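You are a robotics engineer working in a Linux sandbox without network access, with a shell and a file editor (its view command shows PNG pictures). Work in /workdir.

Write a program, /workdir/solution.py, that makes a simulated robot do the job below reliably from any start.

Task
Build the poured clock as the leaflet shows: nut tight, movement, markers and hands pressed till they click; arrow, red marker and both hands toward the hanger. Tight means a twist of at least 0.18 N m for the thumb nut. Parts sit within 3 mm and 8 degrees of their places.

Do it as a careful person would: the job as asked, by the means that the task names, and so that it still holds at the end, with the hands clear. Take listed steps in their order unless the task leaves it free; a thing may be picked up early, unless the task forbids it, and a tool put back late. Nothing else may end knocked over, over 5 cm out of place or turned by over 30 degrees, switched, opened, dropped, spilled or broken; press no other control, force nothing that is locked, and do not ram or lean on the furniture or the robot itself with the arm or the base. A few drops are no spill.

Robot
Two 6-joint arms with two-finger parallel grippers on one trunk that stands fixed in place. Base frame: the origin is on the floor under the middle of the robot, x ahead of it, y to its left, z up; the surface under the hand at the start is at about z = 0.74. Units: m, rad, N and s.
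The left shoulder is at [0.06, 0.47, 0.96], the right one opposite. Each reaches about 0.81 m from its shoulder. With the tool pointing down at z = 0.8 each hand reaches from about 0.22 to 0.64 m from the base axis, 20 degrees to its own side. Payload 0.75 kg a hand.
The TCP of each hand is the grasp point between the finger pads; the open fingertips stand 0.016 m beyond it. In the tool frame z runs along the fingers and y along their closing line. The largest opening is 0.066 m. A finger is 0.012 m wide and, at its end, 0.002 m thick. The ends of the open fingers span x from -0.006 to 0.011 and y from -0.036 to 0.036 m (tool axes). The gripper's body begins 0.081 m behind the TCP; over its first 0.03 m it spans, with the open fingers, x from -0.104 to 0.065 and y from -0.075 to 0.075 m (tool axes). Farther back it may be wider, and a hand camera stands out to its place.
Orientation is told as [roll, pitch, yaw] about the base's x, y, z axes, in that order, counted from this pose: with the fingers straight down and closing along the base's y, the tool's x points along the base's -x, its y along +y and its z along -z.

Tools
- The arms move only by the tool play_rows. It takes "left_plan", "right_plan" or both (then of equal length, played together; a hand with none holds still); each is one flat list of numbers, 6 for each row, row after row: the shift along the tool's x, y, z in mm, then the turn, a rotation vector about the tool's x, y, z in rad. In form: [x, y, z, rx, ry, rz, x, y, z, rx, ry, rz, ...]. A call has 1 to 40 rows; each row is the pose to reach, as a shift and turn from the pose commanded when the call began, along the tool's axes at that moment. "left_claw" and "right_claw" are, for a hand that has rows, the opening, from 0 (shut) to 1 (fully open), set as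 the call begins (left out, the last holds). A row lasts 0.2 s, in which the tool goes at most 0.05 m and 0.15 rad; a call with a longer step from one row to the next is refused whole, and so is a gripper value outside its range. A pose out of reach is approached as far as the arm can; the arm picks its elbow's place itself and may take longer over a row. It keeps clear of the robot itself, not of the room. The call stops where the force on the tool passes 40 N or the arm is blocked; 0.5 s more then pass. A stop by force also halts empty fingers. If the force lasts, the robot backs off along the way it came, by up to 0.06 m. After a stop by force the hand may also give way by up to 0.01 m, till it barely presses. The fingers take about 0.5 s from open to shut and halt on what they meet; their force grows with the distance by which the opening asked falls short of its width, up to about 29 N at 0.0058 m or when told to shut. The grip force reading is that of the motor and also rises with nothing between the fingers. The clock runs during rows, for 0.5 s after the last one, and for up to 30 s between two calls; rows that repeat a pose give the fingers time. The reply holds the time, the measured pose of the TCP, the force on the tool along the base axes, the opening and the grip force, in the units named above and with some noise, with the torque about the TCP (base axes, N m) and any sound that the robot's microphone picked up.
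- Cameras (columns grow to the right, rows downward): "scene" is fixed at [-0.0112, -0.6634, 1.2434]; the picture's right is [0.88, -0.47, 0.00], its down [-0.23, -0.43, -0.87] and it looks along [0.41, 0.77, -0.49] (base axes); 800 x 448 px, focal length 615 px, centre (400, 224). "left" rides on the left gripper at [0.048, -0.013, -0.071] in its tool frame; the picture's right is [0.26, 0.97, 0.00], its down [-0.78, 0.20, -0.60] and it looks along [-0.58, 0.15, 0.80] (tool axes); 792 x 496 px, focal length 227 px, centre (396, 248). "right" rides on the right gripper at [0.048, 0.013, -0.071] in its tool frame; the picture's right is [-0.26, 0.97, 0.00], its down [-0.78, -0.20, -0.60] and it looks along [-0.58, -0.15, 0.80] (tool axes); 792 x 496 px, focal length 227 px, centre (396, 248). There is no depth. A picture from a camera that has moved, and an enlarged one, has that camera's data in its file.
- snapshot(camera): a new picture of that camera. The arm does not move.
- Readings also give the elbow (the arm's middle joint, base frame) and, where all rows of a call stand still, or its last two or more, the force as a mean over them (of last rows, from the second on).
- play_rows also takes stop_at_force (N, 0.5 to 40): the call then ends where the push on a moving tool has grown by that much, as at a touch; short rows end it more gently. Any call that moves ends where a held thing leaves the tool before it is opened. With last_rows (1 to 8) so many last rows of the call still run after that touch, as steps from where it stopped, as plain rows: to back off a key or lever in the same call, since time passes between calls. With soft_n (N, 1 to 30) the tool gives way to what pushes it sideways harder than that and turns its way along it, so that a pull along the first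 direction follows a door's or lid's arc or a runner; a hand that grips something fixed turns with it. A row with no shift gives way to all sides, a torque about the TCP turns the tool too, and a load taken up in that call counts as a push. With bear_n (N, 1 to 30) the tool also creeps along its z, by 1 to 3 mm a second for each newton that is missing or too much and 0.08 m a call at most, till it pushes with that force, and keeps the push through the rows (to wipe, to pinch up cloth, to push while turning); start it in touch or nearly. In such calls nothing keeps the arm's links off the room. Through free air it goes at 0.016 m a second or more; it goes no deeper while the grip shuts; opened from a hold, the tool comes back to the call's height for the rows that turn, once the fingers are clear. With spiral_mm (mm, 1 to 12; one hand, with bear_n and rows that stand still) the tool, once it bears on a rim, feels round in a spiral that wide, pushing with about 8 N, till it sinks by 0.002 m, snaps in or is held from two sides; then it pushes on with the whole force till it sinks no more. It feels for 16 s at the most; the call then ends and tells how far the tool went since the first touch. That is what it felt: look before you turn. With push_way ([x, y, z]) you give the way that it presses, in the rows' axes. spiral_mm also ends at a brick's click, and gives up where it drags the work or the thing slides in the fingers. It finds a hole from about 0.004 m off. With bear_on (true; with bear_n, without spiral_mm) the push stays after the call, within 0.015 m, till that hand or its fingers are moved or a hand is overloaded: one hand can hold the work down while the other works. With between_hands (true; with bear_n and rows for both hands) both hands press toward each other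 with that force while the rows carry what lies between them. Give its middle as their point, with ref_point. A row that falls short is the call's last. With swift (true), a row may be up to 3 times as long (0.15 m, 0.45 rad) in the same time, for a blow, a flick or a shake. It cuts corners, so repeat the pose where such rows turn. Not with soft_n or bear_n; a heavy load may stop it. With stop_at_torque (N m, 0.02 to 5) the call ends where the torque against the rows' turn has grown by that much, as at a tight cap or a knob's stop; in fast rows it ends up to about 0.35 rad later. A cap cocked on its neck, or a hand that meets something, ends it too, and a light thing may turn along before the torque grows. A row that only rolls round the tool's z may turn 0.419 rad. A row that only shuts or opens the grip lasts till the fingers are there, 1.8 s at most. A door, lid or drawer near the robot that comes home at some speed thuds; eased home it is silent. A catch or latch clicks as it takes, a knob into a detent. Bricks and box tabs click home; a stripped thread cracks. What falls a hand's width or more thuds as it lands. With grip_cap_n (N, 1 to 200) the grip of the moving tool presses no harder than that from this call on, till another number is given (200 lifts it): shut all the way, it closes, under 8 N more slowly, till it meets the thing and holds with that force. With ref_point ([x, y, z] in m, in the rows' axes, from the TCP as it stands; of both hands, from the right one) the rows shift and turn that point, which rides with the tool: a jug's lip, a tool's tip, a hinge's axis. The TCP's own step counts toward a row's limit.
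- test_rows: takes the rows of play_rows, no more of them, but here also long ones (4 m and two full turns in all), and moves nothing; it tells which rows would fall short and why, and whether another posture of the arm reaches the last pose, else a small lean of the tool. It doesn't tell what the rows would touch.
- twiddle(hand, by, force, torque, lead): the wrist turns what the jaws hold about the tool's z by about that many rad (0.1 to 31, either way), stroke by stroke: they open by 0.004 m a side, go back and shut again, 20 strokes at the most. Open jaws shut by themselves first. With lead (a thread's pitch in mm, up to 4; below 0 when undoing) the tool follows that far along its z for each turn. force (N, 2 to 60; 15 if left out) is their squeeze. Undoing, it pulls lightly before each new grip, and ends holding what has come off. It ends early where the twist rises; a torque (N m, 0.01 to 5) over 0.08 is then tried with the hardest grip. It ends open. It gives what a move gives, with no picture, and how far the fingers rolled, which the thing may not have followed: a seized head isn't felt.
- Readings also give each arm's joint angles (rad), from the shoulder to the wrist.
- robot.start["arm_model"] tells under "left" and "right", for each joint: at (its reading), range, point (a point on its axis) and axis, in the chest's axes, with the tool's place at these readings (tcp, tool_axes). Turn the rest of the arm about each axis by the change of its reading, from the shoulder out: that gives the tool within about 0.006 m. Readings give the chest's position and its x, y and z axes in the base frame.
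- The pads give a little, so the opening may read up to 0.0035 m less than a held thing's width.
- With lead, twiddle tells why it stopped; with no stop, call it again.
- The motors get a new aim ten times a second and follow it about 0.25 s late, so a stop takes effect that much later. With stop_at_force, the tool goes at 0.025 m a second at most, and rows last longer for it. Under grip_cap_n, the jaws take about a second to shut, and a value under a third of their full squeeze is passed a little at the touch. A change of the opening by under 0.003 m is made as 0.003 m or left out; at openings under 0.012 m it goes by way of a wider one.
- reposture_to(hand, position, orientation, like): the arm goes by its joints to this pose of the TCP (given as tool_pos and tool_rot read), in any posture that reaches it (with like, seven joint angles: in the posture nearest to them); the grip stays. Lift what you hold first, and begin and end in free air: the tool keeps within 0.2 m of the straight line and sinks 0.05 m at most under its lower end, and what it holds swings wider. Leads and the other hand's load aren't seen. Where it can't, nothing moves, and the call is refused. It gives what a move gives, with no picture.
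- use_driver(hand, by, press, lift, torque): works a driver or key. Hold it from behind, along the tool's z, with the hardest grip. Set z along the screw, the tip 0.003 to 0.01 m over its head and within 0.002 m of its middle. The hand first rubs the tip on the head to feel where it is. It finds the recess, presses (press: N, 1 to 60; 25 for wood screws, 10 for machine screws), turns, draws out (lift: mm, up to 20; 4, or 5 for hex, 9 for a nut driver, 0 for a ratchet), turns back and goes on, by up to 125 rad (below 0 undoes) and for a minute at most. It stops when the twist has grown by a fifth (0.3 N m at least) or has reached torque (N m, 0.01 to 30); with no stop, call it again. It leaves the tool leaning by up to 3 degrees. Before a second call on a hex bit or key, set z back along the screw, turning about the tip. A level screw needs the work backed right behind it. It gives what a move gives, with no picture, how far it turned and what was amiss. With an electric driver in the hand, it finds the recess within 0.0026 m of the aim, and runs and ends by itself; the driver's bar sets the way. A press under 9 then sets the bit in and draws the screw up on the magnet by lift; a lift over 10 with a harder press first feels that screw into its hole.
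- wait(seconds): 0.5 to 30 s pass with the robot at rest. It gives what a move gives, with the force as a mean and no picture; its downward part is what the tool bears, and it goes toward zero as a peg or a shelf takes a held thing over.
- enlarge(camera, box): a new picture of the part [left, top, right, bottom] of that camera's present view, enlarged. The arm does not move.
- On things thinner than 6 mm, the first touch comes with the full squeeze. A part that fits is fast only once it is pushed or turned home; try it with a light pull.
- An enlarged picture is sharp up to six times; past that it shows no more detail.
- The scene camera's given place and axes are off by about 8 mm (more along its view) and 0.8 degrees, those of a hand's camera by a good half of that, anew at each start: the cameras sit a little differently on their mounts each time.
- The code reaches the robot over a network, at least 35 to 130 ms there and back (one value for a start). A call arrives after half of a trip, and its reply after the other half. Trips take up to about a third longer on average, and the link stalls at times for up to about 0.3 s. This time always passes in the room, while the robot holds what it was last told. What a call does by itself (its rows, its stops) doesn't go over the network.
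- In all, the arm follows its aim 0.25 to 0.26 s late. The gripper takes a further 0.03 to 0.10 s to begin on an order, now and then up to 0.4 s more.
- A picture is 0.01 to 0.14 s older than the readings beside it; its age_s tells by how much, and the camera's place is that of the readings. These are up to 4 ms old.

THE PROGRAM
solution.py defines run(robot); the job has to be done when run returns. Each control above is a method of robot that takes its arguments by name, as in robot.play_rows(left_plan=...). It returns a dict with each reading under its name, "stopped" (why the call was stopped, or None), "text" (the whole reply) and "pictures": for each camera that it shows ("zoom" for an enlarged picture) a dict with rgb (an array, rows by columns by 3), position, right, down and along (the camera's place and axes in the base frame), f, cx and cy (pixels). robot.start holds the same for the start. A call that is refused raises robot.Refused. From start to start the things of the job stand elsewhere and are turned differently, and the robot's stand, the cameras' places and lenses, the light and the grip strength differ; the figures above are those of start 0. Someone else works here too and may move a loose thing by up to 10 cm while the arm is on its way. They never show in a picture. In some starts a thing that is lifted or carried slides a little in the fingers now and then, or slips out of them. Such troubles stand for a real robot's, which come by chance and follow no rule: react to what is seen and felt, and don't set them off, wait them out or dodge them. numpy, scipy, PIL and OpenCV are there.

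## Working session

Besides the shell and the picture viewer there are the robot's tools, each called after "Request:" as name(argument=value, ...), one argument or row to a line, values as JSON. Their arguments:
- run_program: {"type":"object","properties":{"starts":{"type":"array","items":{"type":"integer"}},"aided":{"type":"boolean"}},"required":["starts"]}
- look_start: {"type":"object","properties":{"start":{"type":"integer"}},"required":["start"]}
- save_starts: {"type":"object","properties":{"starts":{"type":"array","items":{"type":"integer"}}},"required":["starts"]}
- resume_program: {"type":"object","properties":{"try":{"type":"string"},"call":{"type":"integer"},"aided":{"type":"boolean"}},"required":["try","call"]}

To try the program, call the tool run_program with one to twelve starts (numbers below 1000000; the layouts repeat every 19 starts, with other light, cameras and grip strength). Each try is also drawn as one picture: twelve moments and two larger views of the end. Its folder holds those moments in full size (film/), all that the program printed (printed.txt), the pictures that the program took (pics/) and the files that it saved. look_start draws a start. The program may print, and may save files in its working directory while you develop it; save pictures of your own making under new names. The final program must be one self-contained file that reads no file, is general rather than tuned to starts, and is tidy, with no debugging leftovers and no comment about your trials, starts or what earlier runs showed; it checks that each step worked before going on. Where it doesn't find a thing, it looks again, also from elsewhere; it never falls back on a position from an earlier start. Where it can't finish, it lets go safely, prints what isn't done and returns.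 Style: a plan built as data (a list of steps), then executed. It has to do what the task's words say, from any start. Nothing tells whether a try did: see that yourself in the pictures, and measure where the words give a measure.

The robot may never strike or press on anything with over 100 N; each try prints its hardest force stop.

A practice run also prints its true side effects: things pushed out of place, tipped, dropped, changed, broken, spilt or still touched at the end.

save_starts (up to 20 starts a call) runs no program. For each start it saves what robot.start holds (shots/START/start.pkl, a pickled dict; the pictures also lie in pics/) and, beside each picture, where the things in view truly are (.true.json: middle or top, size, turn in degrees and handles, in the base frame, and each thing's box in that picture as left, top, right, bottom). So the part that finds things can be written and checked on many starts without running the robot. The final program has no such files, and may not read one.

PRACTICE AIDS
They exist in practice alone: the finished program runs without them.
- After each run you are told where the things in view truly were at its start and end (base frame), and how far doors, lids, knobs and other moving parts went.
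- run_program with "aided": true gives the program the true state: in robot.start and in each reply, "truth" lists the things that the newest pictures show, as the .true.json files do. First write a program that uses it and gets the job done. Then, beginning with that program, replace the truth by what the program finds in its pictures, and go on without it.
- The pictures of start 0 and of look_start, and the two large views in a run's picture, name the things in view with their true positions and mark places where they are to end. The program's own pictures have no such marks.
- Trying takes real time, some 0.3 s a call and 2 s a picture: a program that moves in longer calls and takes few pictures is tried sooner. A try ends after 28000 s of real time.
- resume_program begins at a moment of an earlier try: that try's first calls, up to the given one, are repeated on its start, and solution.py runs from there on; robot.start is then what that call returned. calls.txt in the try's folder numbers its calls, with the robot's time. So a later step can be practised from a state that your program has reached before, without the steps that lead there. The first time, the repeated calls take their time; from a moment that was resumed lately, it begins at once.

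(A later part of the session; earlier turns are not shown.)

```bash
cd /workdir && cat src/f_cell.py src/g_steps.py
```

```text
# ---------------------------------------------------------------- the work cell

TRAVEL = 0.845
CARRY = 0.817
PADS = np.array([PAD_MIDDLE, 0, TIP])
TIPS = np.array([0, 0, TIP])


def hand_pose(point, angle, pitch=0.0, lean=0.0):
    """Tool pose with the middle of the pads' ends at a point.

    The camera looks toward angle; pitch swings the fingers that way and lean rolls them to its left."""
    rotation = turn_z(angle) @ turn([0, -pitch, 0]) @ turn([lean, 0, 0]) @ TOOL_DOWN
    return frame(rotation, point - rotation @ PADS)


def outward(arm, point):
    return bearing(point - arm.shoulder)


def viewing_pose(arm, target, distance, twist=0.0, pitch=0.0):
    """A reachable tool pose from which the camera sees the target clear of the fingers."""
    for swing in pitch + np.arange(0, 70, 5) * DEG:
        rotation = turn_z(outward(arm, target)) @ turn([0, -swing, 0]) @ turn_z(twist) @ TOOL_DOWN
        pose = frame(rotation, target - rotation @ (arm.mount[:3, 3] + distance * np.array([-0.16, 0, 0.99])))
        if arm.posture(pose) is not None:
            return pose
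    raise Trouble(f"the {arm.side} arm cannot look there")


def travel(arm, *goals, height=TRAVEL, **options):
    """Goes to the first goal over everything on the table, then on through the others."""
    def lifted(pose):
        return raised(pose, max(0.0, height - apply(pose, TIPS)[2]))

    here, there = arm.tool, goals[0]
    near = length((there - here)[:2, 3]) < 0.015 and length(gap(here, there)[3:]) < 0.3
    route = [] if near else [lifted(pose) for pose in (here, there) if lifted(pose)[2, 3] > pose[2, 3] + 1 * MM]
    arm.move(*route, *goals, **options)


class Load:
    """A thing in an arm's fingers, and where it was taken from."""

    def __init__(self, arm, name, shape, height, origin):
        self.arm, self.name, self.shape, self.height, self.origin = arm, name, shape, height, origin
        self.held = self.taken = inverse(arm.tool) @ origin
        self.width = arm.opening

    @property
    def pose(self):
        return self.arm.tool @ self.held

    @property
    def point(self):
        return self.held[:3, 3]

    def tool_for(self, place):
        return place @ inverse(self.held)

    def height_over(self, place):
        return (self.pose[:3, 3] - place[:3, 3]) @ place[:3, 2]

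    def refit(self, view):
        """Measures anew how the thing sits in the fingers."""
        camera = inverse(self.arm.mount)
        start, expected = camera @ self.held, camera @ self.taken
        best = None
        for spread, slack in (([2, 1, 1.5, 1, 2, 4], 2 * MM), ([4, 1, 4, 2, 12, 10], 5 * MM)):
            seen = fit_outline(view, self.shape, start, expected, belief(spread, camera[:3, :3]), slack)
            if best is None or seen.quality > best.quality + 0.1:
                best = seen
            if best.quality > 0.7:
                break
        if best.quality < 0.45 or self.arm.opening < self.width - 3 * MM:
            raise Trouble(f"the {self.name} does not sit right in the fingers")
        self.held = best.in_hand
        return best


class Cell:
    """The robot, and what is known about the things on its table."""

    def __init__(self, robot):
        self.robot = robot
        self.left, self.right = self.arms = [Arm(robot, side, self.link) for side in ("left", "right")]
        self.clicks = 0
        self.pattern = self.load = None
        self.dial = self.case = self.tray_edge = None
        self.parts, self.spots, self.fitted = [], [], []

    def link(self, name, **arguments):
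        try:
            reply = getattr(self.robot, name)(**arguments)
        except self.robot.Refused as refusal:
            raise Trouble(f"{name} was refused: {refusal}") from None
        for arm in self.arms:
            if arm.side + "_tool_pos" in reply:
                arm.take_reading(reply)
        self.clicks += any(sound in str(reply.get("heard")) for sound in ("click", "snap"))
        return reply

    def park(self, arm):
        place = np.array([0.33, arm.shoulder[1] * 0.9, 0.95])
        if length(apply(arm.tool, TIPS) - place) > 0.03:
            travel(arm, hand_pose(place, outward(arm, place)))

    def use(self, arm):
        """Takes the other arm out of this one's way."""
        self.park(self.left if arm is self.right else self.right)
        return arm

    def search(self, arm, name, spots, height, places, fit, size):
        """Looks from above at one spot after another till the thing is found and fitted."""
        for x, y in spots:
            spot = np.array([x, y, height])
            travel(arm, viewing_pose(arm, spot, 0.31))
            for place in places(arm.look(), spot, 0.25)[:2]:
                for twist, pitch in ((0, 0), (1.2, 0), (0, 0.5)):
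                    try:
                        travel(arm, viewing_pose(arm, place, 0.17 + 1.4 * size, twist, pitch))
                    except Trouble:
                        continue
                    view = arm.look(place, size + 0.03)
                    nearer = places(view, place, size + 0.08)
                    if not len(nearer):
                        break
                    place = nearer[0]
                    seen = fit(view, place)
                    if seen:
                        return seen
        raise Trouble(f"the {name} is not to be found")

    def let_go(self, arm, opening, rise=0.035):
        arm.grip(opening)
        self.load = None
        arm.move(raised(arm.tool, rise), pace=0.02)

    def put_down(self, place):
        load = self.load
        travel(load.arm, load.tool_for(raised(place, 15 * MM)), height=CARRY + max(0.0, apply(load.arm.tool, TIPS)[2] - load.pose[2, 3]))
        load.arm.move(load.tool_for(place), pace=0.005, free=False)
        self.let_go(load.arm, load.width + 14 * MM)

    def recover(self):
        """Puts back what is held and lifts both hands clear."""
        if self.load and self.load.arm.opening > self.load.width - 3 * MM:
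            try:
                self.put_down(self.load.origin)
            except Trouble as trouble:
                print(f"the {self.load.name} could not be put back: {trouble}")
        self.load = None
        for arm in self.arms:
            low = TRAVEL - apply(arm.tool, TIPS)[2]
            if low > 0.005:
                self.let_go(arm, max(arm.opening + 10 * MM, 0.03), low)


def approach(arm, guess, grasp_for, hovers, opening, locate, height=TRAVEL):
    """Comes down over a thing by stages and looks at each whether it is where it was last seen; gives its pose."""
    for _ in range(4):
        for hover in hovers:
            travel(arm, raised(grasp_for(guess), hover), height=height, opening=opening)
            before, guess = guess, locate(guess)
            if length((guess - before)[:2, 3]) > 6 * MM:
                break
        else:
            arm.settle(raised(grasp_for(guess), hover), PADS, 3 * MM, 5 * MM)
            return guess
    raise Trouble("the thing does not stay in its place")


def take(arm, grasp, width, squeeze=FULL_GRIP):
    """Goes down onto a grasp and shuts the fingers; checks that they hold something of that width."""
    arm.move(raised(grasp, 1 * MM), pace=0.012)
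    arm.settle(grasp, PADS, 1.5 * MM, 1.2 * MM)
    arm.grip(0, grip_cap_n=squeeze)
    if not -3.5 * MM < arm.opening - width < 1.5 * MM:
        arm.grip(width + 12 * MM)
        raise Trouble("the fingers missed what they were to take")


def feel_in(load, seat, mouth):
    """Lowers the load onto a pin or socket whose mouth is that high over the seat; lifts it off again unless it sinks in."""
    arm, goal = load.arm, load.tool_for(raised(seat, mouth))
    arm.line_up(goal, load.point, 3 * MM, 1 * MM)
    arm.lower(goal, load.point, 4 * MM)
    if load.height_over(seat) > mouth - 2.8 * MM and length(arm.miss(goal, load.point)[:2]) < 2 * MM:
        arm.push(load.point, 4, 8, toward=goal)
    if load.height_over(seat) < mouth - 2 * MM:
        return True
    arm.lower(goal, load.point, -4 * MM)
    return False


def press_home(cell, look, mouth):
    """Feels the load into its seat, presses it till it clicks and lets go; look gives the seat's pose."""
    load, arm, clicks = cell.load, cell.load.arm, cell.clicks

    def press(point, *forces):
        for force in forces:
            arm.push(point, 0.3 * force, 0.65 * force, force, force, 0.5 * force, 0)
            if cell.clicks > clicks:
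                return True
        return False

    for _ in range(12):
        seat = look()
        if feel_in(load, seat, mouth) or cell.clicks > clicks:
            break
    else:
        raise Trouble(f"the {load.name} does not find its seat")
    clicked, top = press(load.point, 20, 28), raised(levelled(load.pose, seat[2, 3]), load.height + 1 * MM)
    cell.let_go(arm, load.width + 14 * MM, 0.035 if clicked else load.height + 8 * MM)
    if not clicked:
        corner = PADS + [np.clip(-0.04 * arm.tool[2, 0], -5 * MM, 5 * MM), 0, 0]
        goal = shifted(arm.tool, top[:3, 3] - apply(arm.tool, corner))
        arm.grip(load.width / 2)
        arm.line_up(goal, corner, 4 * MM, 1 * MM)
        arm.lower(goal, corner, 4 * MM)
        clicked = press(corner, 22, 32)
        arm.move(raised(arm.tool, 0.03), pace=0.02)
    if not clicked:
        raise Trouble(f"the {load.name} does not click home")


# ---------------------------------------------------------------- the case, the movement and the dial

WORK = 0.33


def find_cameras(cell):
    """Measures where each camera sits on its gripper."""
    for arm in cell.arms:
        arm.mount = find_mount(View(cell.robot.start["pictures"][arm.side], arm), arm.nominal_mount)[0]


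def calibrate(cell, arm, height, views):
    """Learns an arm's errors from views of the dial, each given by distance, twist and pitch."""
    for view in views:
        travel(arm, viewing_pose(arm, cell.dial[:3, 3], *view))
        seen = cell.pattern.find(arm.look(cell.dial[:3, 3], 1.3 * DIAL_RADIUS), cell.dial, (20, 20, 15, 6, 6, 20))
        if not seen:
            arm.sightings.clear()
            raise Trouble("the dial is not to be seen")
        arm.learn(seen, height, "dial")
        cell.pattern.add(seen)
        cell.dial = levelled(seen.pose, height)


def find_dial(cell):
    spots = [(0.45, 0.40), (0.45, 0.22), (0.42, 0.55), (0.45, 0.0)]
    return cell.search(cell.use(cell.left), "dial", spots, STAND_FACE, dial_places, fit_dial, DIAL_RADIUS)


def study_dial(cell):
    """Learns the dial's pattern, and from it the left arm's errors."""
    seen = find_dial(cell)
    cell.pattern = Pattern(seen)
    cell.left.learn(seen, STAND_FACE, "dial")
    cell.dial = levelled(seen.pose, STAND_FACE)
    calibrate(cell, cell.left, STAND_FACE, [(0.17, 0, 0), (0.17, 1.6, 0), (0.17, -1.6, 0), (0.2, 0, 0.5)])


def locator(arm, name, shape, places, fit, height, size):
    """A function that finds a thing again from where the arm stands."""
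    def locate(guess):
        view = arm.look(guess[:3, 3], size)
        seen = fit_placed(view, shape, guess, [4, 4, 3, 1, 1, 3], 4 * MM)
        if seen.quality > 0.7 and seen.count > 60:
            return levelled(seen.pose, height)
        view = arm.look()
        for place in places(view, guess[:3, 3], size + 0.1)[:2]:
            seen = fit(view, place)
            if seen:
                return levelled(seen.pose, height)
        raise Trouble(f"the {name} is no longer where it was")
    return locate


def find_case(cell):
    spots = [(0.42, 0.10), (0.40, -0.05), (0.36, 0.25), (0.52, 0.10)]
    if cell.case is not None:
        spots.insert(0, cell.case[:2, 3])
    cell.case = levelled(cell.search(cell.use(cell.left), "case", spots, TABLE, case_places, fit_case, 0.11).pose, TABLE)


def tray_edge(cell):
    """Where (y) the tray of small parts begins, on the line across the table on which the clock is to stand."""
    arm, y = cell.left, cell.case[1, 3]
    spot = np.array([WORK + 0.04, y - 0.08, TRAY])
    travel(arm, viewing_pose(arm, spot, 0.33, -outward(arm, spot)), opening=arm.FULL_OPENING)
    plan = Plan(arm.look(), spot, 0.3, 3 * MM)
    band = plan.valid & (np.abs(plan.points[..., 0] - WORK) < 0.05) & (length(plan.points - cell.case[:3, 3]) > 0.09)
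    table = plan.colours[band & (np.abs(plan.points[..., 1] - y) < 0.12)]
    against = plan.colours - np.median(table[table[:, 0] >= np.median(table[:, 0])], 0)
    tray = plan.points[(band & (against[..., 0] < -0.12) & (against @ WARM < -0.04)).sum(1) > 12, 0, 1]
    if not (tray < y).any():
        raise Trouble("the tray of small parts is not to be seen")
    return tray[tray < y].max()


def place_case(cell):
    """Sets the case where both arms reach it, with its hanger away from the robot."""
    arm = cell.use(cell.left)
    find_case(cell)
    if cell.tray_edge is None:
        cell.tray_edge = tray_edge(cell)
    goal = level([WORK, max(cell.tray_edge + 0.105, -0.02), TABLE], 25 * DEG)

    def route(case, spot):
        """The hand's poses while it takes the case by its wall at a spot and moves it."""
        grasp = hand_pose(0.0705 * way(spot[0]) + 0.011 * UP, spot[0] + spot[1])
        middle, swing = [WORK + 0.02, goal[1, 3] + 0.05, TABLE], wrap(heading(goal) - heading(case))
        stations = [level(middle, heading(case) + swing * share) for share in np.linspace(0, 1, int(abs(swing) / 0.3) + 2)]
        return [pose @ grasp for pose in (case, *(raised(pose, 0.016) for pose in (case, *stations, goal)), goal)]

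    def effort(spot):
        postures = [arm.posture(pose) for pose in route(cell.case, spot)]
        if any(joints is None for joints in postures):
            return np.inf
        rolls = np.array([joints[5] for joints in postures])
        return np.abs(rolls).max() + 10 * (np.abs(np.diff(rolls)).max() > np.pi) - 4 * min(joints[2] for joints in postures)

    spot = min(((hour * 30 * DEG, side * np.pi / 2) for hour in range(1, 12) for side in (1, -1)), key=effort)
    locate = locator(arm, "case", CASE, case_places, fit_case, TABLE, 0.12)
    cell.case = approach(arm, cell.case, lambda pose: route(pose, spot)[0], [0.08, 0.028], 0.035, locate)
    if effort(spot) == np.inf:
        raise Trouble("the case is out of the hand's reach")
    grasp, *stations, last = route(cell.case, spot)
    take(arm, grasp, 9 * MM)
    arm.move(*stations, pace=0.02, free=False)
    arm.move(last, pace=0.008, free=False)
    cell.let_go(arm, 0.035)
    cell.case = goal
    look_at_case(cell)
    if length(gap(cell.case, goal)[:2]) > 0.02 or abs(gap(cell.case, goal)[5]) > 15 * DEG:
        raise Trouble("the case did not come along")


def look_at_case(cell):
    arm = cell.use(cell.left)
    travel(arm, viewing_pose(arm, cell.case[:3, 3], 0.22))
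    try:
        cell.case = locator(arm, "case", CASE, case_places, fit_case, TABLE, 0.12)(cell.case)
    except Trouble:
        find_case(cell)


def insert_movement(cell):
    arm = cell.use(cell.left)

    def grasp_for(pose):
        return hand_pose(apply(pose, [-5 * MM, 0, 9 * MM]), heading(pose))

    def look():
        view = arm.look()
        covers = loops_of(view, MOVEMENT, cell.load.refit(view).local)
        case = fit_placed(view, CASE, cell.case, [5, 5, 1, 0.3, 0.3, 3], 4 * MM, covers)
        if case.quality < 0.5:
            raise Trouble("the case is no longer where it was")
        cell.case = levelled(case.pose, TABLE)
        return raised(cell.case, CASE_FLOOR)

    x, y = cell.dial[:2, 3]
    spots = [(x - 0.16, y), (x - 0.16, y - 0.15), (x - 0.16, y + 0.15), (0.4, 0.1)]
    pose = levelled(cell.search(arm, "movement", spots, TRAY, movement_places, fit_movement, 0.04).pose, TRAY)
    locate = locator(arm, "movement", MOVEMENT, movement_places, fit_movement, TRAY, 0.05)
    pose = approach(arm, pose, grasp_for, [0.06, 0.02], arm.FULL_OPENING, locate)
    take(arm, grasp_for(pose), 56 * MM)
    cell.load = Load(arm, "movement", MOVEMENT, 18 * MM, pose)
    travel(arm, cell.load.tool_for(raised(cell.case, 0.033)), height=0.79)
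    press_home(cell, look, 5.5 * MM)


def mount_dial(cell):
    """Takes the dial between its rim and the nine o'clock pin and lowers it over the spindle."""
    arm = cell.use(cell.left)

    def grasp_for(pose):
        return hand_pose(apply(pose, [0, 87.7 * MM, -1.6 * MM]), heading(pose), lean=-18 * DEG)

    def find(guess, *spread):
        seen = cell.pattern.find(arm.look(), guess, *spread)
        if not seen:
            raise Trouble("the dial is not where it should be")
        return seen

    def carry(place, **options):
        arm.move(load.tool_for(place), **options)
        load.held = find(load.pose, (5, 5, 5, 5, 5, 5)).in_hand

    if length((cell.dial - cell.case)[:2, 3]) > 0.02:
        look_at_case(cell)
    seat = raised(cell.case, FACE)
    cell.dial = approach(arm, cell.dial, grasp_for, [0.05, 0.016], 0.04, lambda guess: level_at(find(guess).pose))
    take(arm, grasp_for(cell.dial), 26 * MM)
    cell.load = load = Load(arm, "dial", DIAL, 0.0, cell.dial)
    carry(raised(cell.dial, 0.035), pace=0.015)
    carry(raised(seat, 0.052), pace=0.03)
    for _ in range(4):
        arm.line_up(load.tool_for(raised(seat, 0.033)), load.point, 5 * MM, 1 * MM)
        carry(raised(seat, 8 * MM), pace=0.004, free=False)
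        if load.height_over(seat) < 13 * MM:
            break
        carry(raised(seat, 0.04), pace=0.01)
    else:
        raise Trouble("the dial does not go over the spindle")
    carry(raised(seat, -2 * MM), pace=0.003, free=False)
    cell.let_go(arm, 0.04, 0.05)
    cell.dial = seat
    check_dial(cell)


def check_dial(cell):
    """The dial lies flat only with its key in the case's notch, and then its twelve points to the hanger."""
    arm = cell.left
    travel(arm, viewing_pose(arm, apply(cell.dial, [0.02, 0, 0]), 0.22))
    view = arm.look(apply(cell.dial, [0.015, 0, 0]), 0.125)
    see_dial(cell, view)
    under = level([*cell.dial[:2, 3], TABLE], heading(cell.case))
    rim = loops_of(view, [Piece(drum(100, -6, 0, 72))], inverse(view.pose) @ cell.dial)
    hanger = fit_placed(view, HANGER, under, [0.5, 0.5, 0.5, 0.2, 0.2, 5], 5 * MM, rim)
    cell.case = levelled(hanger.pose, TABLE) if hanger.quality > 0.6 else under
    miss = gap(cell.dial, raised(cell.case, FACE))
    if abs(miss[2]) > 1.6 * MM or tilt(cell.dial) > 1.1 * DEG or abs(miss[5]) > 5 * DEG:
        raise Trouble("the dial does not lie right on the case")


def align_arms(cell):
    """Learns the right arm's errors from the mounted dial, and makes both arms agree on where it is."""
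    arm, place = cell.use(cell.right), cell.dial[:2, 3]
    calibrate(cell, arm, TABLE + FACE, [(0.25, 0, 0), (0.17, 0, 0.5), (0.17, 1.2, 0), (0.17, -1.2, 0)])
    arm.errors[6:8] += place - cell.dial[:2, 3]
    cell.dial[:2, 3] = place
    edge = cell.tray_edge
    cell.spots = [np.array([x, edge + y, TRAY]) for x, y in
                  ((0.36, -0.10), (0.53, -0.10), (0.68, -0.12), (0.30, -0.15), (0.42, -0.28), (0.60, -0.28), (0.52, 0.05))]
```

```bash
cd /workdir && cat src/h_parts.py src/z_plan.py dev/harness.py dev/x.py
```

```text
# ---------------------------------------------------------------- finding and taking the small parts

LEAFLET = 0.62


def survey(cell, spot):
    """Looks down on a spot and notes the loose parts that stand round it."""
    arm = cell.use(cell.right)
    travel(arm, viewing_pose(arm, spot, 0.3, -0.6 * outward(arm, spot)), opening=arm.FULL_OPENING)
    for kind, seen in parts_in(arm.look(spot, 0.14), KINDS, spot, 0.2):
        forget(cell, seen.pose)
        if length((seen.pose - cell.dial)[:2, 3]) > DIAL_RADIUS:
            cell.parts.append((kind, level_at(seen.pose)))


def forget(cell, pose):
    cell.parts = [(kind, other) for kind, other in cell.parts if length((other - pose)[:2, 3]) > 14 * MM]


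def is_real(cell, kind, pose):
    """Tells a part near the leaflet from a printed one by a look from another side."""
    if pose[0, 3] < LEAFLET - 0.06:
        return True
    arm = cell.use(cell.right)
    travel(arm, viewing_pose(arm, pose[:3, 3], 0.25, 0.0, 50 * DEG))
    return kind.fit(arm.look(pose[:3, 3], 0.05), pose, 5 * MM) is not None


def find_part(cell, kind):
    """The pose of a loose part of that kind; if none is known, one spot after another is searched."""
    for _ in range(len(cell.spots) + 1):
        known = [pose for other, pose in cell.parts if other is kind]
        for pose in sorted(known, key=lambda pose: length((pose - cell.dial)[:2, 3])):
            if is_real(cell, kind, pose):
                return pose
            forget(cell, pose)
        cell.spots.append(cell.spots.pop(0))
        survey(cell, cell.spots[-1])
    raise Trouble(f"no {kind.name} is to be found")


def strain(arm, point, angle, pitch):
    """How awkward it is for the arm to work at a point with the fingers so."""
    wrist = point + (0.2 + TIP) * (np.cos(pitch) * UP - np.sin(pitch) * way(angle)) - arm.shoulder
    reach = max(length(wrist), length(wrist + 0.08 * UP))
    overhang = 0.104 * np.cos(pitch) - 0.097 * np.sin(pitch)
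    if reach > 0.588 or abs(wrap(angle)) > 110 * DEG or overhang > max(LEAFLET - point[0], 0.065):
        return np.inf
    return max(reach - 0.555, 0) / 0.02 + (wrap(angle - bearing(wrist)) / 1.5) ** 2 * (0.3 + 2 * np.sin(pitch))


class Hold:
    """The easiest way for an arm to take a part from one pose to another with its fingers at a given pitch."""

    def __init__(self, arm, pitch, kind, start, end, view):
        def at_start(angle):
            return strain(arm, start[:3, 3], angle, pitch)

        def at_end(angle):
            blind = 0.0 if view is None else max(abs(wrap(angle - view)) - 75 * DEG, 0) / (35 * DEG)
            return strain(arm, end[:3, 3], angle, pitch) + blind ** 2

        self.arm, self.pitch, self.kind = arm, pitch, kind
        angles = np.arange(-110, 111, 10) * DEG
        if kind.pointed:
            swing = wrap(heading(end) - heading(start))
            self.first = min(angles, key=lambda a: at_start(a) + at_end(a + swing) + np.sin(a - heading(start)) ** 2)
            self.last = self.first + swing
        else:
            self.last = min(angles, key=at_end)
            self.first = min(angles, key=lambda a: at_start(a) + 0.3 * abs(a - self.last))
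        self.twist = self.first - heading(start) if kind.pointed else 0.0
        self.cost = at_start(self.first) + at_end(self.last) + (pitch / (22 * DEG)) ** 2

    def turned(self, pose, angle):
        """A round part counts as pointing the way the fingers do."""
        return pose if self.kind.pointed else pose @ frame(turn_z(angle - heading(pose)))

    def at(self, place):
        return self.turned(place, self.last)

    def grasp(self, pose):
        return hand_pose(pose[:3, 3] + (self.kind.grip + 3 * MM * np.sin(self.pitch)) * UP, heading(pose) + self.twist, self.pitch)


def plan_hold(arms, kind, start, end, view=None):
    """The easiest hold of all; view is the way in which the camera had best look at the end."""
    holds = [Hold(arm, pitch, kind, start, end, view) for arm in arms for pitch in np.arange(0, 37, 4) * DEG]
    return min(holds, key=lambda hold: hold.cost)


def pick(cell, hold, guess):
    arm, kind = cell.use(hold.arm), hold.kind

    def locate(guess):
        view = arm.look(guess[:3, 3], 0.04)
        seen = kind.fit(view, guess, 4 * MM) or next((seen for _, seen in parts_in(view, [kind], guess[:3, 3], 0.03)), None)
        if not seen:
            raise Trouble(f"the {kind.name} is no longer where it was")
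        return hold.turned(level_at(seen.pose), hold.first)

    forget(cell, guess)
    opening = 2 * kind.radius + 14 * MM
    pose = approach(arm, hold.turned(guess, hold.first), hold.grasp, [0.022], opening, locate, CARRY)
    cell.parts.append((kind, pose))
    take(arm, hold.grasp(pose), 2 * kind.radius, squeeze=kind.squeeze)
    forget(cell, pose)
    cell.load = Load(arm, kind.name, kind.shape, kind.height, pose)
    cell.load.taken[1, 3] = 0


def fetch(cell, kind, place, hover, view=None):
    """Brings a part over a place on the dial; if neither arm reaches both ends, it changes hands on the dial's face."""
    start, end = find_part(cell, kind), cell.dial @ frame(place=place)
    hold = plan_hold(cell.arms, kind, start, end, view)
    if hold.cost > 6:
        stop = shifted(cell.dial, -0.042 * way(outward(cell.right, cell.dial[:3, 3])))
        first, second = plan_hold([cell.right], kind, start, stop), plan_hold(cell.arms, kind, stop, end, view)
        if first.cost + second.cost + 2 < hold.cost:
            pick(cell, first, start)
            cell.put_down(first.at(stop))
            hold, start = second, stop
    if hold.cost == np.inf:
        forget(cell, start)
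        raise Trouble(f"the {kind.name} is out of reach")
    pick(cell, hold, start)
    travel(hold.arm, cell.load.tool_for(raised(hold.at(end), hover)), height=CARRY)

    def look():
        """One picture tells how the part sits in the fingers and where its place is."""
        view = hold.arm.look(apply(hold.arm.tool, [0.015, 0, TIP]), 0.045)
        cell.load.refit(view)
        see_dial(cell, view)
        return hold.at(cell.dial @ frame(place=place))
    return look


def see_dial(cell, view):
    seen = cell.pattern.find(view, cell.dial, (8, 8, 3, 1, 1, 10)) or cell.pattern.find(view.arm.look(), cell.dial)
    if not seen:
        raise Trouble("the dial is not to be seen")
    cell.dial = seen.pose


# ---------------------------------------------------------------- the spindle's parts and the markers

SPINDLE_TOP = 29.5 * MM


def slip_on(cell, kind, rest):
    """Lets a ring down the spindle till it rests about that high over the dial."""
    look = fetch(cell, kind, np.zeros(3), SPINDLE_TOP + 10 * MM)
    load = cell.load
    for _ in range(5):
        seat = look()
        load.arm.line_up(load.tool_for(raised(seat, SPINDLE_TOP)), load.point, 4 * MM, 1 * MM)
        load.arm.move(load.tool_for(raised(seat, max(rest - 7 * MM, 1 * MM))), pace=0.004, free=False)
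        if load.height_over(seat) < rest + 4 * MM:
            return cell.let_go(load.arm, load.width + 14 * MM)
        load.arm.move(raised(load.arm.tool, SPINDLE_TOP + 6 * MM - load.height_over(seat)), pace=0.01)
    raise Trouble(f"the {kind.name} does not go down the spindle")


def look_at_nut(cell, arm, height):
    """Where the nut is on the spindle, given about how high it stands over the dial."""
    view = arm.look(cell.dial[:3, 3], 0.055)
    see_dial(cell, view)
    fits = [fit_placed(view, NUT.shape, raised(cell.dial, height + lift), [0.8, 0.8, 3, 1, 1, 1], 2 * MM) for lift in (0, 3 * MM, -3 * MM)]
    seen = max(fits, key=lambda fit: fit.quality)
    if seen.quality < 0.5:
        raise Trouble("the nut is not on the spindle")
    return seen.pose[:3, 3]


def tighten_nut(cell):
    """Screws the nut down in long strokes of the wrist, pressing on it so that the case holds still."""
    arm, wound = cell.use(cell.left), 2.75

    def over(nut, height=2.5 * MM):
        pose = frame(turn_z(outward(arm, nut)) @ TOOL_DOWN, nut + (height + TIP) * UP)
        joints = arm.posture(pose)
        if joints is None:
            raise Trouble("the nut is out of reach")
        return pose @ frame(turn_z(joints[5] - wound))

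    travel(arm, over(cell.dial[:3, 3], 0.04), opening=0.042)
    nut = look_at_nut(cell, arm, 9 * MM)
    arm.move(over(nut, 3.5 * MM), pace=0.012, opening=0.036)
    friction = []
    for _ in range(14):
        height = nut[2] - cell.dial[2, 3]
        near_seat = height < 5.6 * MM
        arm.settle(over(nut), TIPS, 1.3 * MM, 1.3 * MM)
        arm.grip(0, grip_cap_n=FULL_GRIP)
        if not 21 * MM < arm.opening < 27 * MM:
            raise Trouble("the fingers missed the nut")
        arm.push(TIPS, 14)
        if not arm.roll(2 * wound, 0.25 if near_seat else 0.41, stop_at_torque=0.15):
            friction += [] if near_seat else [arm.twist]
        elif near_seat and arm.joints[5] > -1.9 and nip_up(arm, np.median(friction or [0.15])):
            arm.push(TIPS, 0)
            return cell.let_go(arm, 0.036)
        arm.push(TIPS, 0, opening=0.036)
        arm.roll(arm.joints[5] - wound)
        nut = look_at_nut(cell, arm, max(height - 1 * MM, 4 * MM))
    raise Trouble("the nut does not get tight")


def nip_up(arm, friction):
    """Turns the seated nut in small steps till the twist, less the wrist's friction, is well over what is asked."""
    arm.push(TIPS, 15)
    twists, narrowest = [0.0], arm.opening
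    for _ in range(9):
        arm.roll(0.1)
        twists.append(arm.twist - friction)
        narrowest = min(narrowest, arm.opening)
        slipping = arm.opening > narrowest + 0.7 * MM and max(twists) > 0.25
        if np.mean(twists[-2:]) > 0.29 or slipping:
            return True
    return np.mean(twists[-4:]) > 0.22


def press_marker(cell, kind, hour):
    pin = PINS[hour % 12]
    press_home(cell, fetch(cell, kind, pin, 13 * MM, heading(cell.dial) + bearing(pin)), 6 * MM)


def press_hand(cell, kind, seat, mouth):
    press_home(cell, fetch(cell, kind, seat * UP, SPINDLE_TOP + 8 * MM - seat), mouth)


# ---------------------------------------------------------------- the plan

PLAN = [
    ("find the cameras on the hands", find_cameras),
    ("study the dial", study_dial),
    ("set the case ready", place_case),
    ("press the movement into the case", insert_movement),
    ("lay the dial on the case", mount_dial),
    ("bring the arms into line", align_arms),
    ("slip on the washer", slip_on, WASHER, 0.0),
    ("slip on the thumb nut", slip_on, NUT, 11.5 * MM),
    ("tighten the thumb nut", tighten_nut),
    ("press on the red marker", press_marker, RED_MARKER, 12),
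    *[(f"press on the brass marker at {hour}", press_marker, BRASS_MARKER, hour) for hour in (9, 6, 3)],
    *[(f"press on the white marker at {hour}", press_marker, WHITE_MARKER, hour) for hour in (10, 8, 11, 7, 1, 5, 2, 4)],
    ("press on the hour hand", press_hand, HOUR_HAND, 14.5 * MM, 9 * MM),
    ("press on the minute hand", press_hand, MINUTE_HAND, 23.6 * MM, 6 * MM),
]
TRIES = 4


def carry_out(cell, name, action, *arguments):
    for _ in range(TRIES):
        try:
            action(cell, *arguments)
            return True
        except Trouble as trouble:
            print(f"{name}: {trouble}")
        try:
            cell.recover()
        except Trouble as trouble:
            print(f"{name}: {trouble}")
    return False


def run(robot):
    cell = Cell(robot)
    for number, step in enumerate(PLAN):
        if not carry_out(cell, *step):
            print("Not done:", "; ".join(name for name, *_ in PLAN[number:]))
            break
    else:
        print("The clock is built.")
    for arm in cell.arms:
        carry_out(cell, "take the hands away", Cell.park, arm)

# ======================= development harness =======================
import pickle, time, os, traceback, types, glob
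np.set_printoptions(precision=4, suppress=True, linewidth=170)
CALLS = [0]
LOG = []
LAST = {}
LIMIT = [1100]
_link = Cell.link
def _dev_link(self, name, **a):
    r = _link(self, name, **a); CALLS[0] += 1
    if 'left_force' in r or 'right_force' in r: LAST['reply'] = r
    if 'clock' in r: LAST['clock'] = r['clock']
    if 'truth' in r and r['truth']: LAST['truth'] = r['truth']
    LAST['cell'] = self
    if LAST.get('clock', 0) > LIMIT[0]: say('TIME LIMIT'); raise _Stop
    if r.get('heard') or r.get('stopped'): say('   !!', name, r.get('heard'), r.get('stopped'))
    if 'out of reach' in r['text']: say('   !!', [l for l in r['text'].split('\n') if 'out of reach' in l])
    LOG.append((CALLS[0], name, a, {k: v for k, v in r.items() if k != 'pictures'}))
    return r
Cell.link = _dev_link
def say(*a): print('[%d %.0fs]' % (CALLS[0], LAST.get('clock', 0)), *a, flush=True)
def mm(v): return np.round(np.asarray(v) / MM, 1)
def pg(a, b):
    d = gap(a, b); return '%s mm %s deg' % (mm(d[:3]), np.round(d[3:] / DEG, 1))
def pp(p): return '%s h%.1f t%.1f' % (mm(p[:3, 3]), heading(p) / DEG, tilt(p) / DEG)
def truth(name): return [(t['centre'], t['yaw'], t['tilt'], t['foot_top_z'], t['size']) for t in LAST.get('truth', []) if name in t['name']]
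class _P(pickle.Pickler):
    def persistent_id(s, o):
        if o is s.robot: return 'robot'
        if isinstance(o, types.MethodType): return 'link'
        if isinstance(o, cv2.SIFT): return 'sift'
        if isinstance(o, type) and globals().get(o.__name__) is o and o.__module__ == Cell.__module__: return 'g:' + o.__name__
        if isinstance(o, Kind): return 'k:' + o.name
class _U(pickle.Unpickler):
    def persistent_load(s, i):
        if i == 'robot': return s.robot
        if i == 'link': return None
        if i == 'sift': return cv2.SIFT_create(1500)
        if i[:2] == 'k:': return next(k for k in KINDS if k.name == i[2:])
        return globals()[i[2:]]
def checkpoint(cell, name):
    with open('ck_%04d.pkl' % CALLS[0], 'wb') as f:
        p = _P(f); p.robot = cell.robot; p.dump((cell, CALLS[0], name))
def restore(robot, run, call, now=None):
    with open(glob.glob('/workdir/runs/%s*/ck_%04d.pkl' % (run, call))[0], 'rb') as f:
        u = _U(f); u.robot = robot; cell, CALLS[0], name = u.load()
    for arm in cell.arms:
        arm.link = cell.link
        if arm.side + '_tool_pos' in robot.start: arm.take_reading(robot.start)
    if now: CALLS[0] = now
    if now:
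        for arm in cell.arms: arm.command = None
    LAST['name'] = name
    return cell
def brief(r, side='left'):
    keep = [l for l in r['text'].split('\n') if not l.startswith(('left_', 'right_', 'chest', 'clock', 'left joints', 'right joints', 'truth'))]
    return 'F%s T%s w%.1f g%.0f %s' % (r[side + '_force'], r[side + '_ft_torque'], r[side + '_width'] / MM, r[side + '_gripper_force'], ' | '.join(keep)[:400])
def overlay(view, items, name=None):
    im = view.rgb.copy()
    for shape, local in items:
        P, N, _ = marks_of(view, shape, local)
        for u in view.pixels(apply(local, P)): cv2.circle(im, (int(u[0] * 8), int(u[1] * 8)), 7, (255, 0, 255), -1, cv2.LINE_AA, 3)
    cv2.imwrite('ov_%04d%s.jpg' % (CALLS[0], name or ''), im[..., ::-1])
_real_run = run
def run(robot):
    t = time.time()
    try: experiment(robot)
    except Exception: print(traceback.format_exc())
    pickle.dump(LOG, open('log.pkl', 'wb')); pickle.dump(FOLLOW, open('follow.pkl', 'wb')); say('end; real %.0f s' % (time.time() - t))
FOLLOW = []
_follow = Arm.follow
def _dev_follow(self, path, opening=None, free=True, pause=0):
    if self.command is None: self.anchor()
    q0, w0 = self.joints.copy(), self.wander.copy()
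    r = _follow(self, path, opening, free, pause)
    c = self.chain.solve(self.command, self.joints)[0]
    FOLLOW.append(dict(call=CALLS[0], side=self.side, free=free, q0=q0, path=np.array(path), q=self.joints.copy(), c=c, sag=self.sag(self.joints), lever=self.rates_at(self.joints, [0, 0, -0.2])[2], w0=w0, pause=pause))
    return r
Arm.follow = _dev_follow

def after(owner, name):
    def deco(f):
        orig = globals()[name] if owner is None else getattr(owner, name)
        def g(*a, **k):
            r = orig(*a, **k); f(r, *a, **k); return r
        if owner is None: globals()[name] = g
        else: setattr(owner, name, g)
    return deco
def near_truth(pose, key=''):
    T = [t for t in LAST.get('truth', []) if key in t['name']]
    if not T: return ''
    t = min(T, key=lambda t: length(np.array(t['centre'][:2]) - pose[:2, 3]))
    return '| true %s %s h%.0f t%.0f z%s' % (t['name'], t['centre'][:2], wrap((t['yaw'] + 90) * DEG) / DEG, t['tilt'], t['foot_top_z'])
def F(arm):
    r = LAST['reply']; return 'F%s w%.1f' % (r[arm.side + '_force'], arm.opening / MM)
def rel(what, arm):
    load = LAST['cell'].load; seat = LAST.get('seat')
    if load and seat is not None: say('      %-8s' % what, mm(load.pose[:3, 3] - seat[:3, 3]), 'tilt %.1f h%.1f' % (tilt(load.pose) / DEG, wrap(heading(load.pose) - heading(seat)) / DEG), F(arm))
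_feel = feel_in
def feel_in(load, seat, mouth):
    LAST['seat'] = seat; return _feel(load, seat, mouth)
after(Arm, 'line_up')(lambda r, arm, *a: rel('lined', arm))
after(Arm, 'lower')(lambda r, arm, g, p, b: rel('lower %.0f' % (b / MM), arm))
after(Arm, 'push')(lambda r, arm, p, *f, **k: rel('push %.0f' % max(f), arm))
_refit = Load.refit
def _dev_refit(self, view):
    before = self.held
    try: s = _refit(self, view)
    except Trouble: overlay(view, [(self.shape, inverse(self.arm.mount) @ self.held)], 'bad'); raise
    say('    refit', pg(before, self.held), 'q%.2f n%d' % (s.quality, s.count)); overlay(view, [(self.shape, s.local)]); return s
Load.refit = _dev_refit
_find = Pattern.find
def _dev_find(self, view, guess, *a):
    s = _find(self, view, guess, *a); say('    dial', s and '%s | %s n%d' % (pp(s.pose), pg(guess, s.pose), s.count)); return s
Pattern.find = _dev_find
after(None, 'approach')(lambda r, arm, guess, *a: say('   located', pp(r), 'moved', mm(r[:3, 3] - guess[:3, 3]), near_truth(r)))
_take = take
def take(arm, grasp, *a, **k):
    try: _take(arm, grasp, *a, **k)
    finally: say('   take', pg(grasp, arm.tool), F(arm))
after(None, 'plan_hold')(lambda h, *a: say('   hold', h.arm.side, 'pitch %.0f first %.0f last %.0f cost %.1f' % (h.pitch / DEG, h.first / DEG, h.last / DEG, h.cost)))
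after(None, 'survey')(lambda r, cell, spot: say('   survey', spot, [(k.name[:8], tuple(int(v) for v in mm(p[:3, 3]))) for k, p in cell.parts]))
after(None, 'look_at_nut')(lambda r, cell, *a: say('   nut', mm(r - cell.dial[:3, 3]), 'twist', cell.left.twist))
after(None, 'nip_up')(lambda r, arm, f: say('   nip', r, 'friction', f, 'twists', [l[3]['left_ft_torque'][2] for l in LOG[-10:] if 'left_ft_torque' in l[3]]))
after(None, 'tray_edge')(lambda r, cell: say('   edge', r))
after(None, 'check_dial')(lambda r, cell: say('   checked dial', pg(raised(cell.case, FACE), cell.dial), truth('dial'), truth('case')))
after(None, 'find_mount')(lambda r, v, n: say('   mount', pg(n, r[0]), 'q%.2f' % r[1]))
after(None, 'calibrate')(lambda r, cell, arm, *a: say('   errors', arm.side, np.round(arm.errors[:9] * 1e3, 1)))
after(None, 'fit_case')(lambda s, v, p: say('   fit_case', s and '%s q%.2f n%d' % (pp(s.pose), s.quality, s.count), s and near_truth(s.pose, 'case')))
after(None, 'fit_movement')(lambda s, v, p: say('   fit_movement', s and '%s q%.2f n%d' % (pp(s.pose), s.quality, s.count), s and near_truth(s.pose, 'movem')))
after(None, 'fit_dial')(lambda s, v, p: say('   fit_dial', s and '%s q%.2f n%d' % (pp(s.pose), s.quality, s.count), s and near_truth(s.pose, 'dial')))
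after(Cell, 'recover')(lambda r, cell: say('   recovered'))
_carry = carry_out
STOP = [None]
class _Stop(Exception): pass
def carry_out(cell, name, *a):
    names = [s[0] for s in PLAN]
    if name in names:
        k = names.index(name)
        if CALLS[0]: checkpoint(cell, k)
        if STOP[0] is not None and k >= STOP[0]: raise _Stop
        say('==== STEP', k, name); LAST['seat'] = None
    return _carry(cell, name, *a)
def go_on(cell, first, stop=None):
    STOP[0] = stop
    try:
        for step in PLAN[first:]:
            if not carry_out(cell, *step): say('FAILED'); break
        for arm in cell.arms: cell.park(arm)
    except _Stop: pass
def resume(robot, run, call, stop=None):
    cell = restore(robot, run, call); go_on(cell, LAST['name'], stop)
def full(robot, stop=None):
    STOP[0] = stop
    try: _real_run(robot)
    except _Stop: pass

_press_home = press_home
DIAG = [True]
def press_home(cell, look, mouth):
    LAST['look'] = look
    try: _press_home(cell, look, mouth)
    finally: LAST['look'] = None
_let_go = Cell.let_go
def _dev_let_go(self, arm, *a):
    if DIAG[0] and LAST.get('look') and self.load:
        try: LAST['seat'] = LAST['look'](); rel('SEATED', arm); say('      in tool axes', mm(arm.tool[:3, :3].T @ (self.load.pose - LAST['seat'])[:3, 3]), self.load.name)
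        except Trouble as t: say('diag', t)
    _let_go(self, arm, *a)
Cell.let_go = _dev_let_go
def experiment(robot):
    global TRIES
    TRIES = 3; DIAG[0] = False; LIMIT[0] = 420
    full(robot, 10)
```

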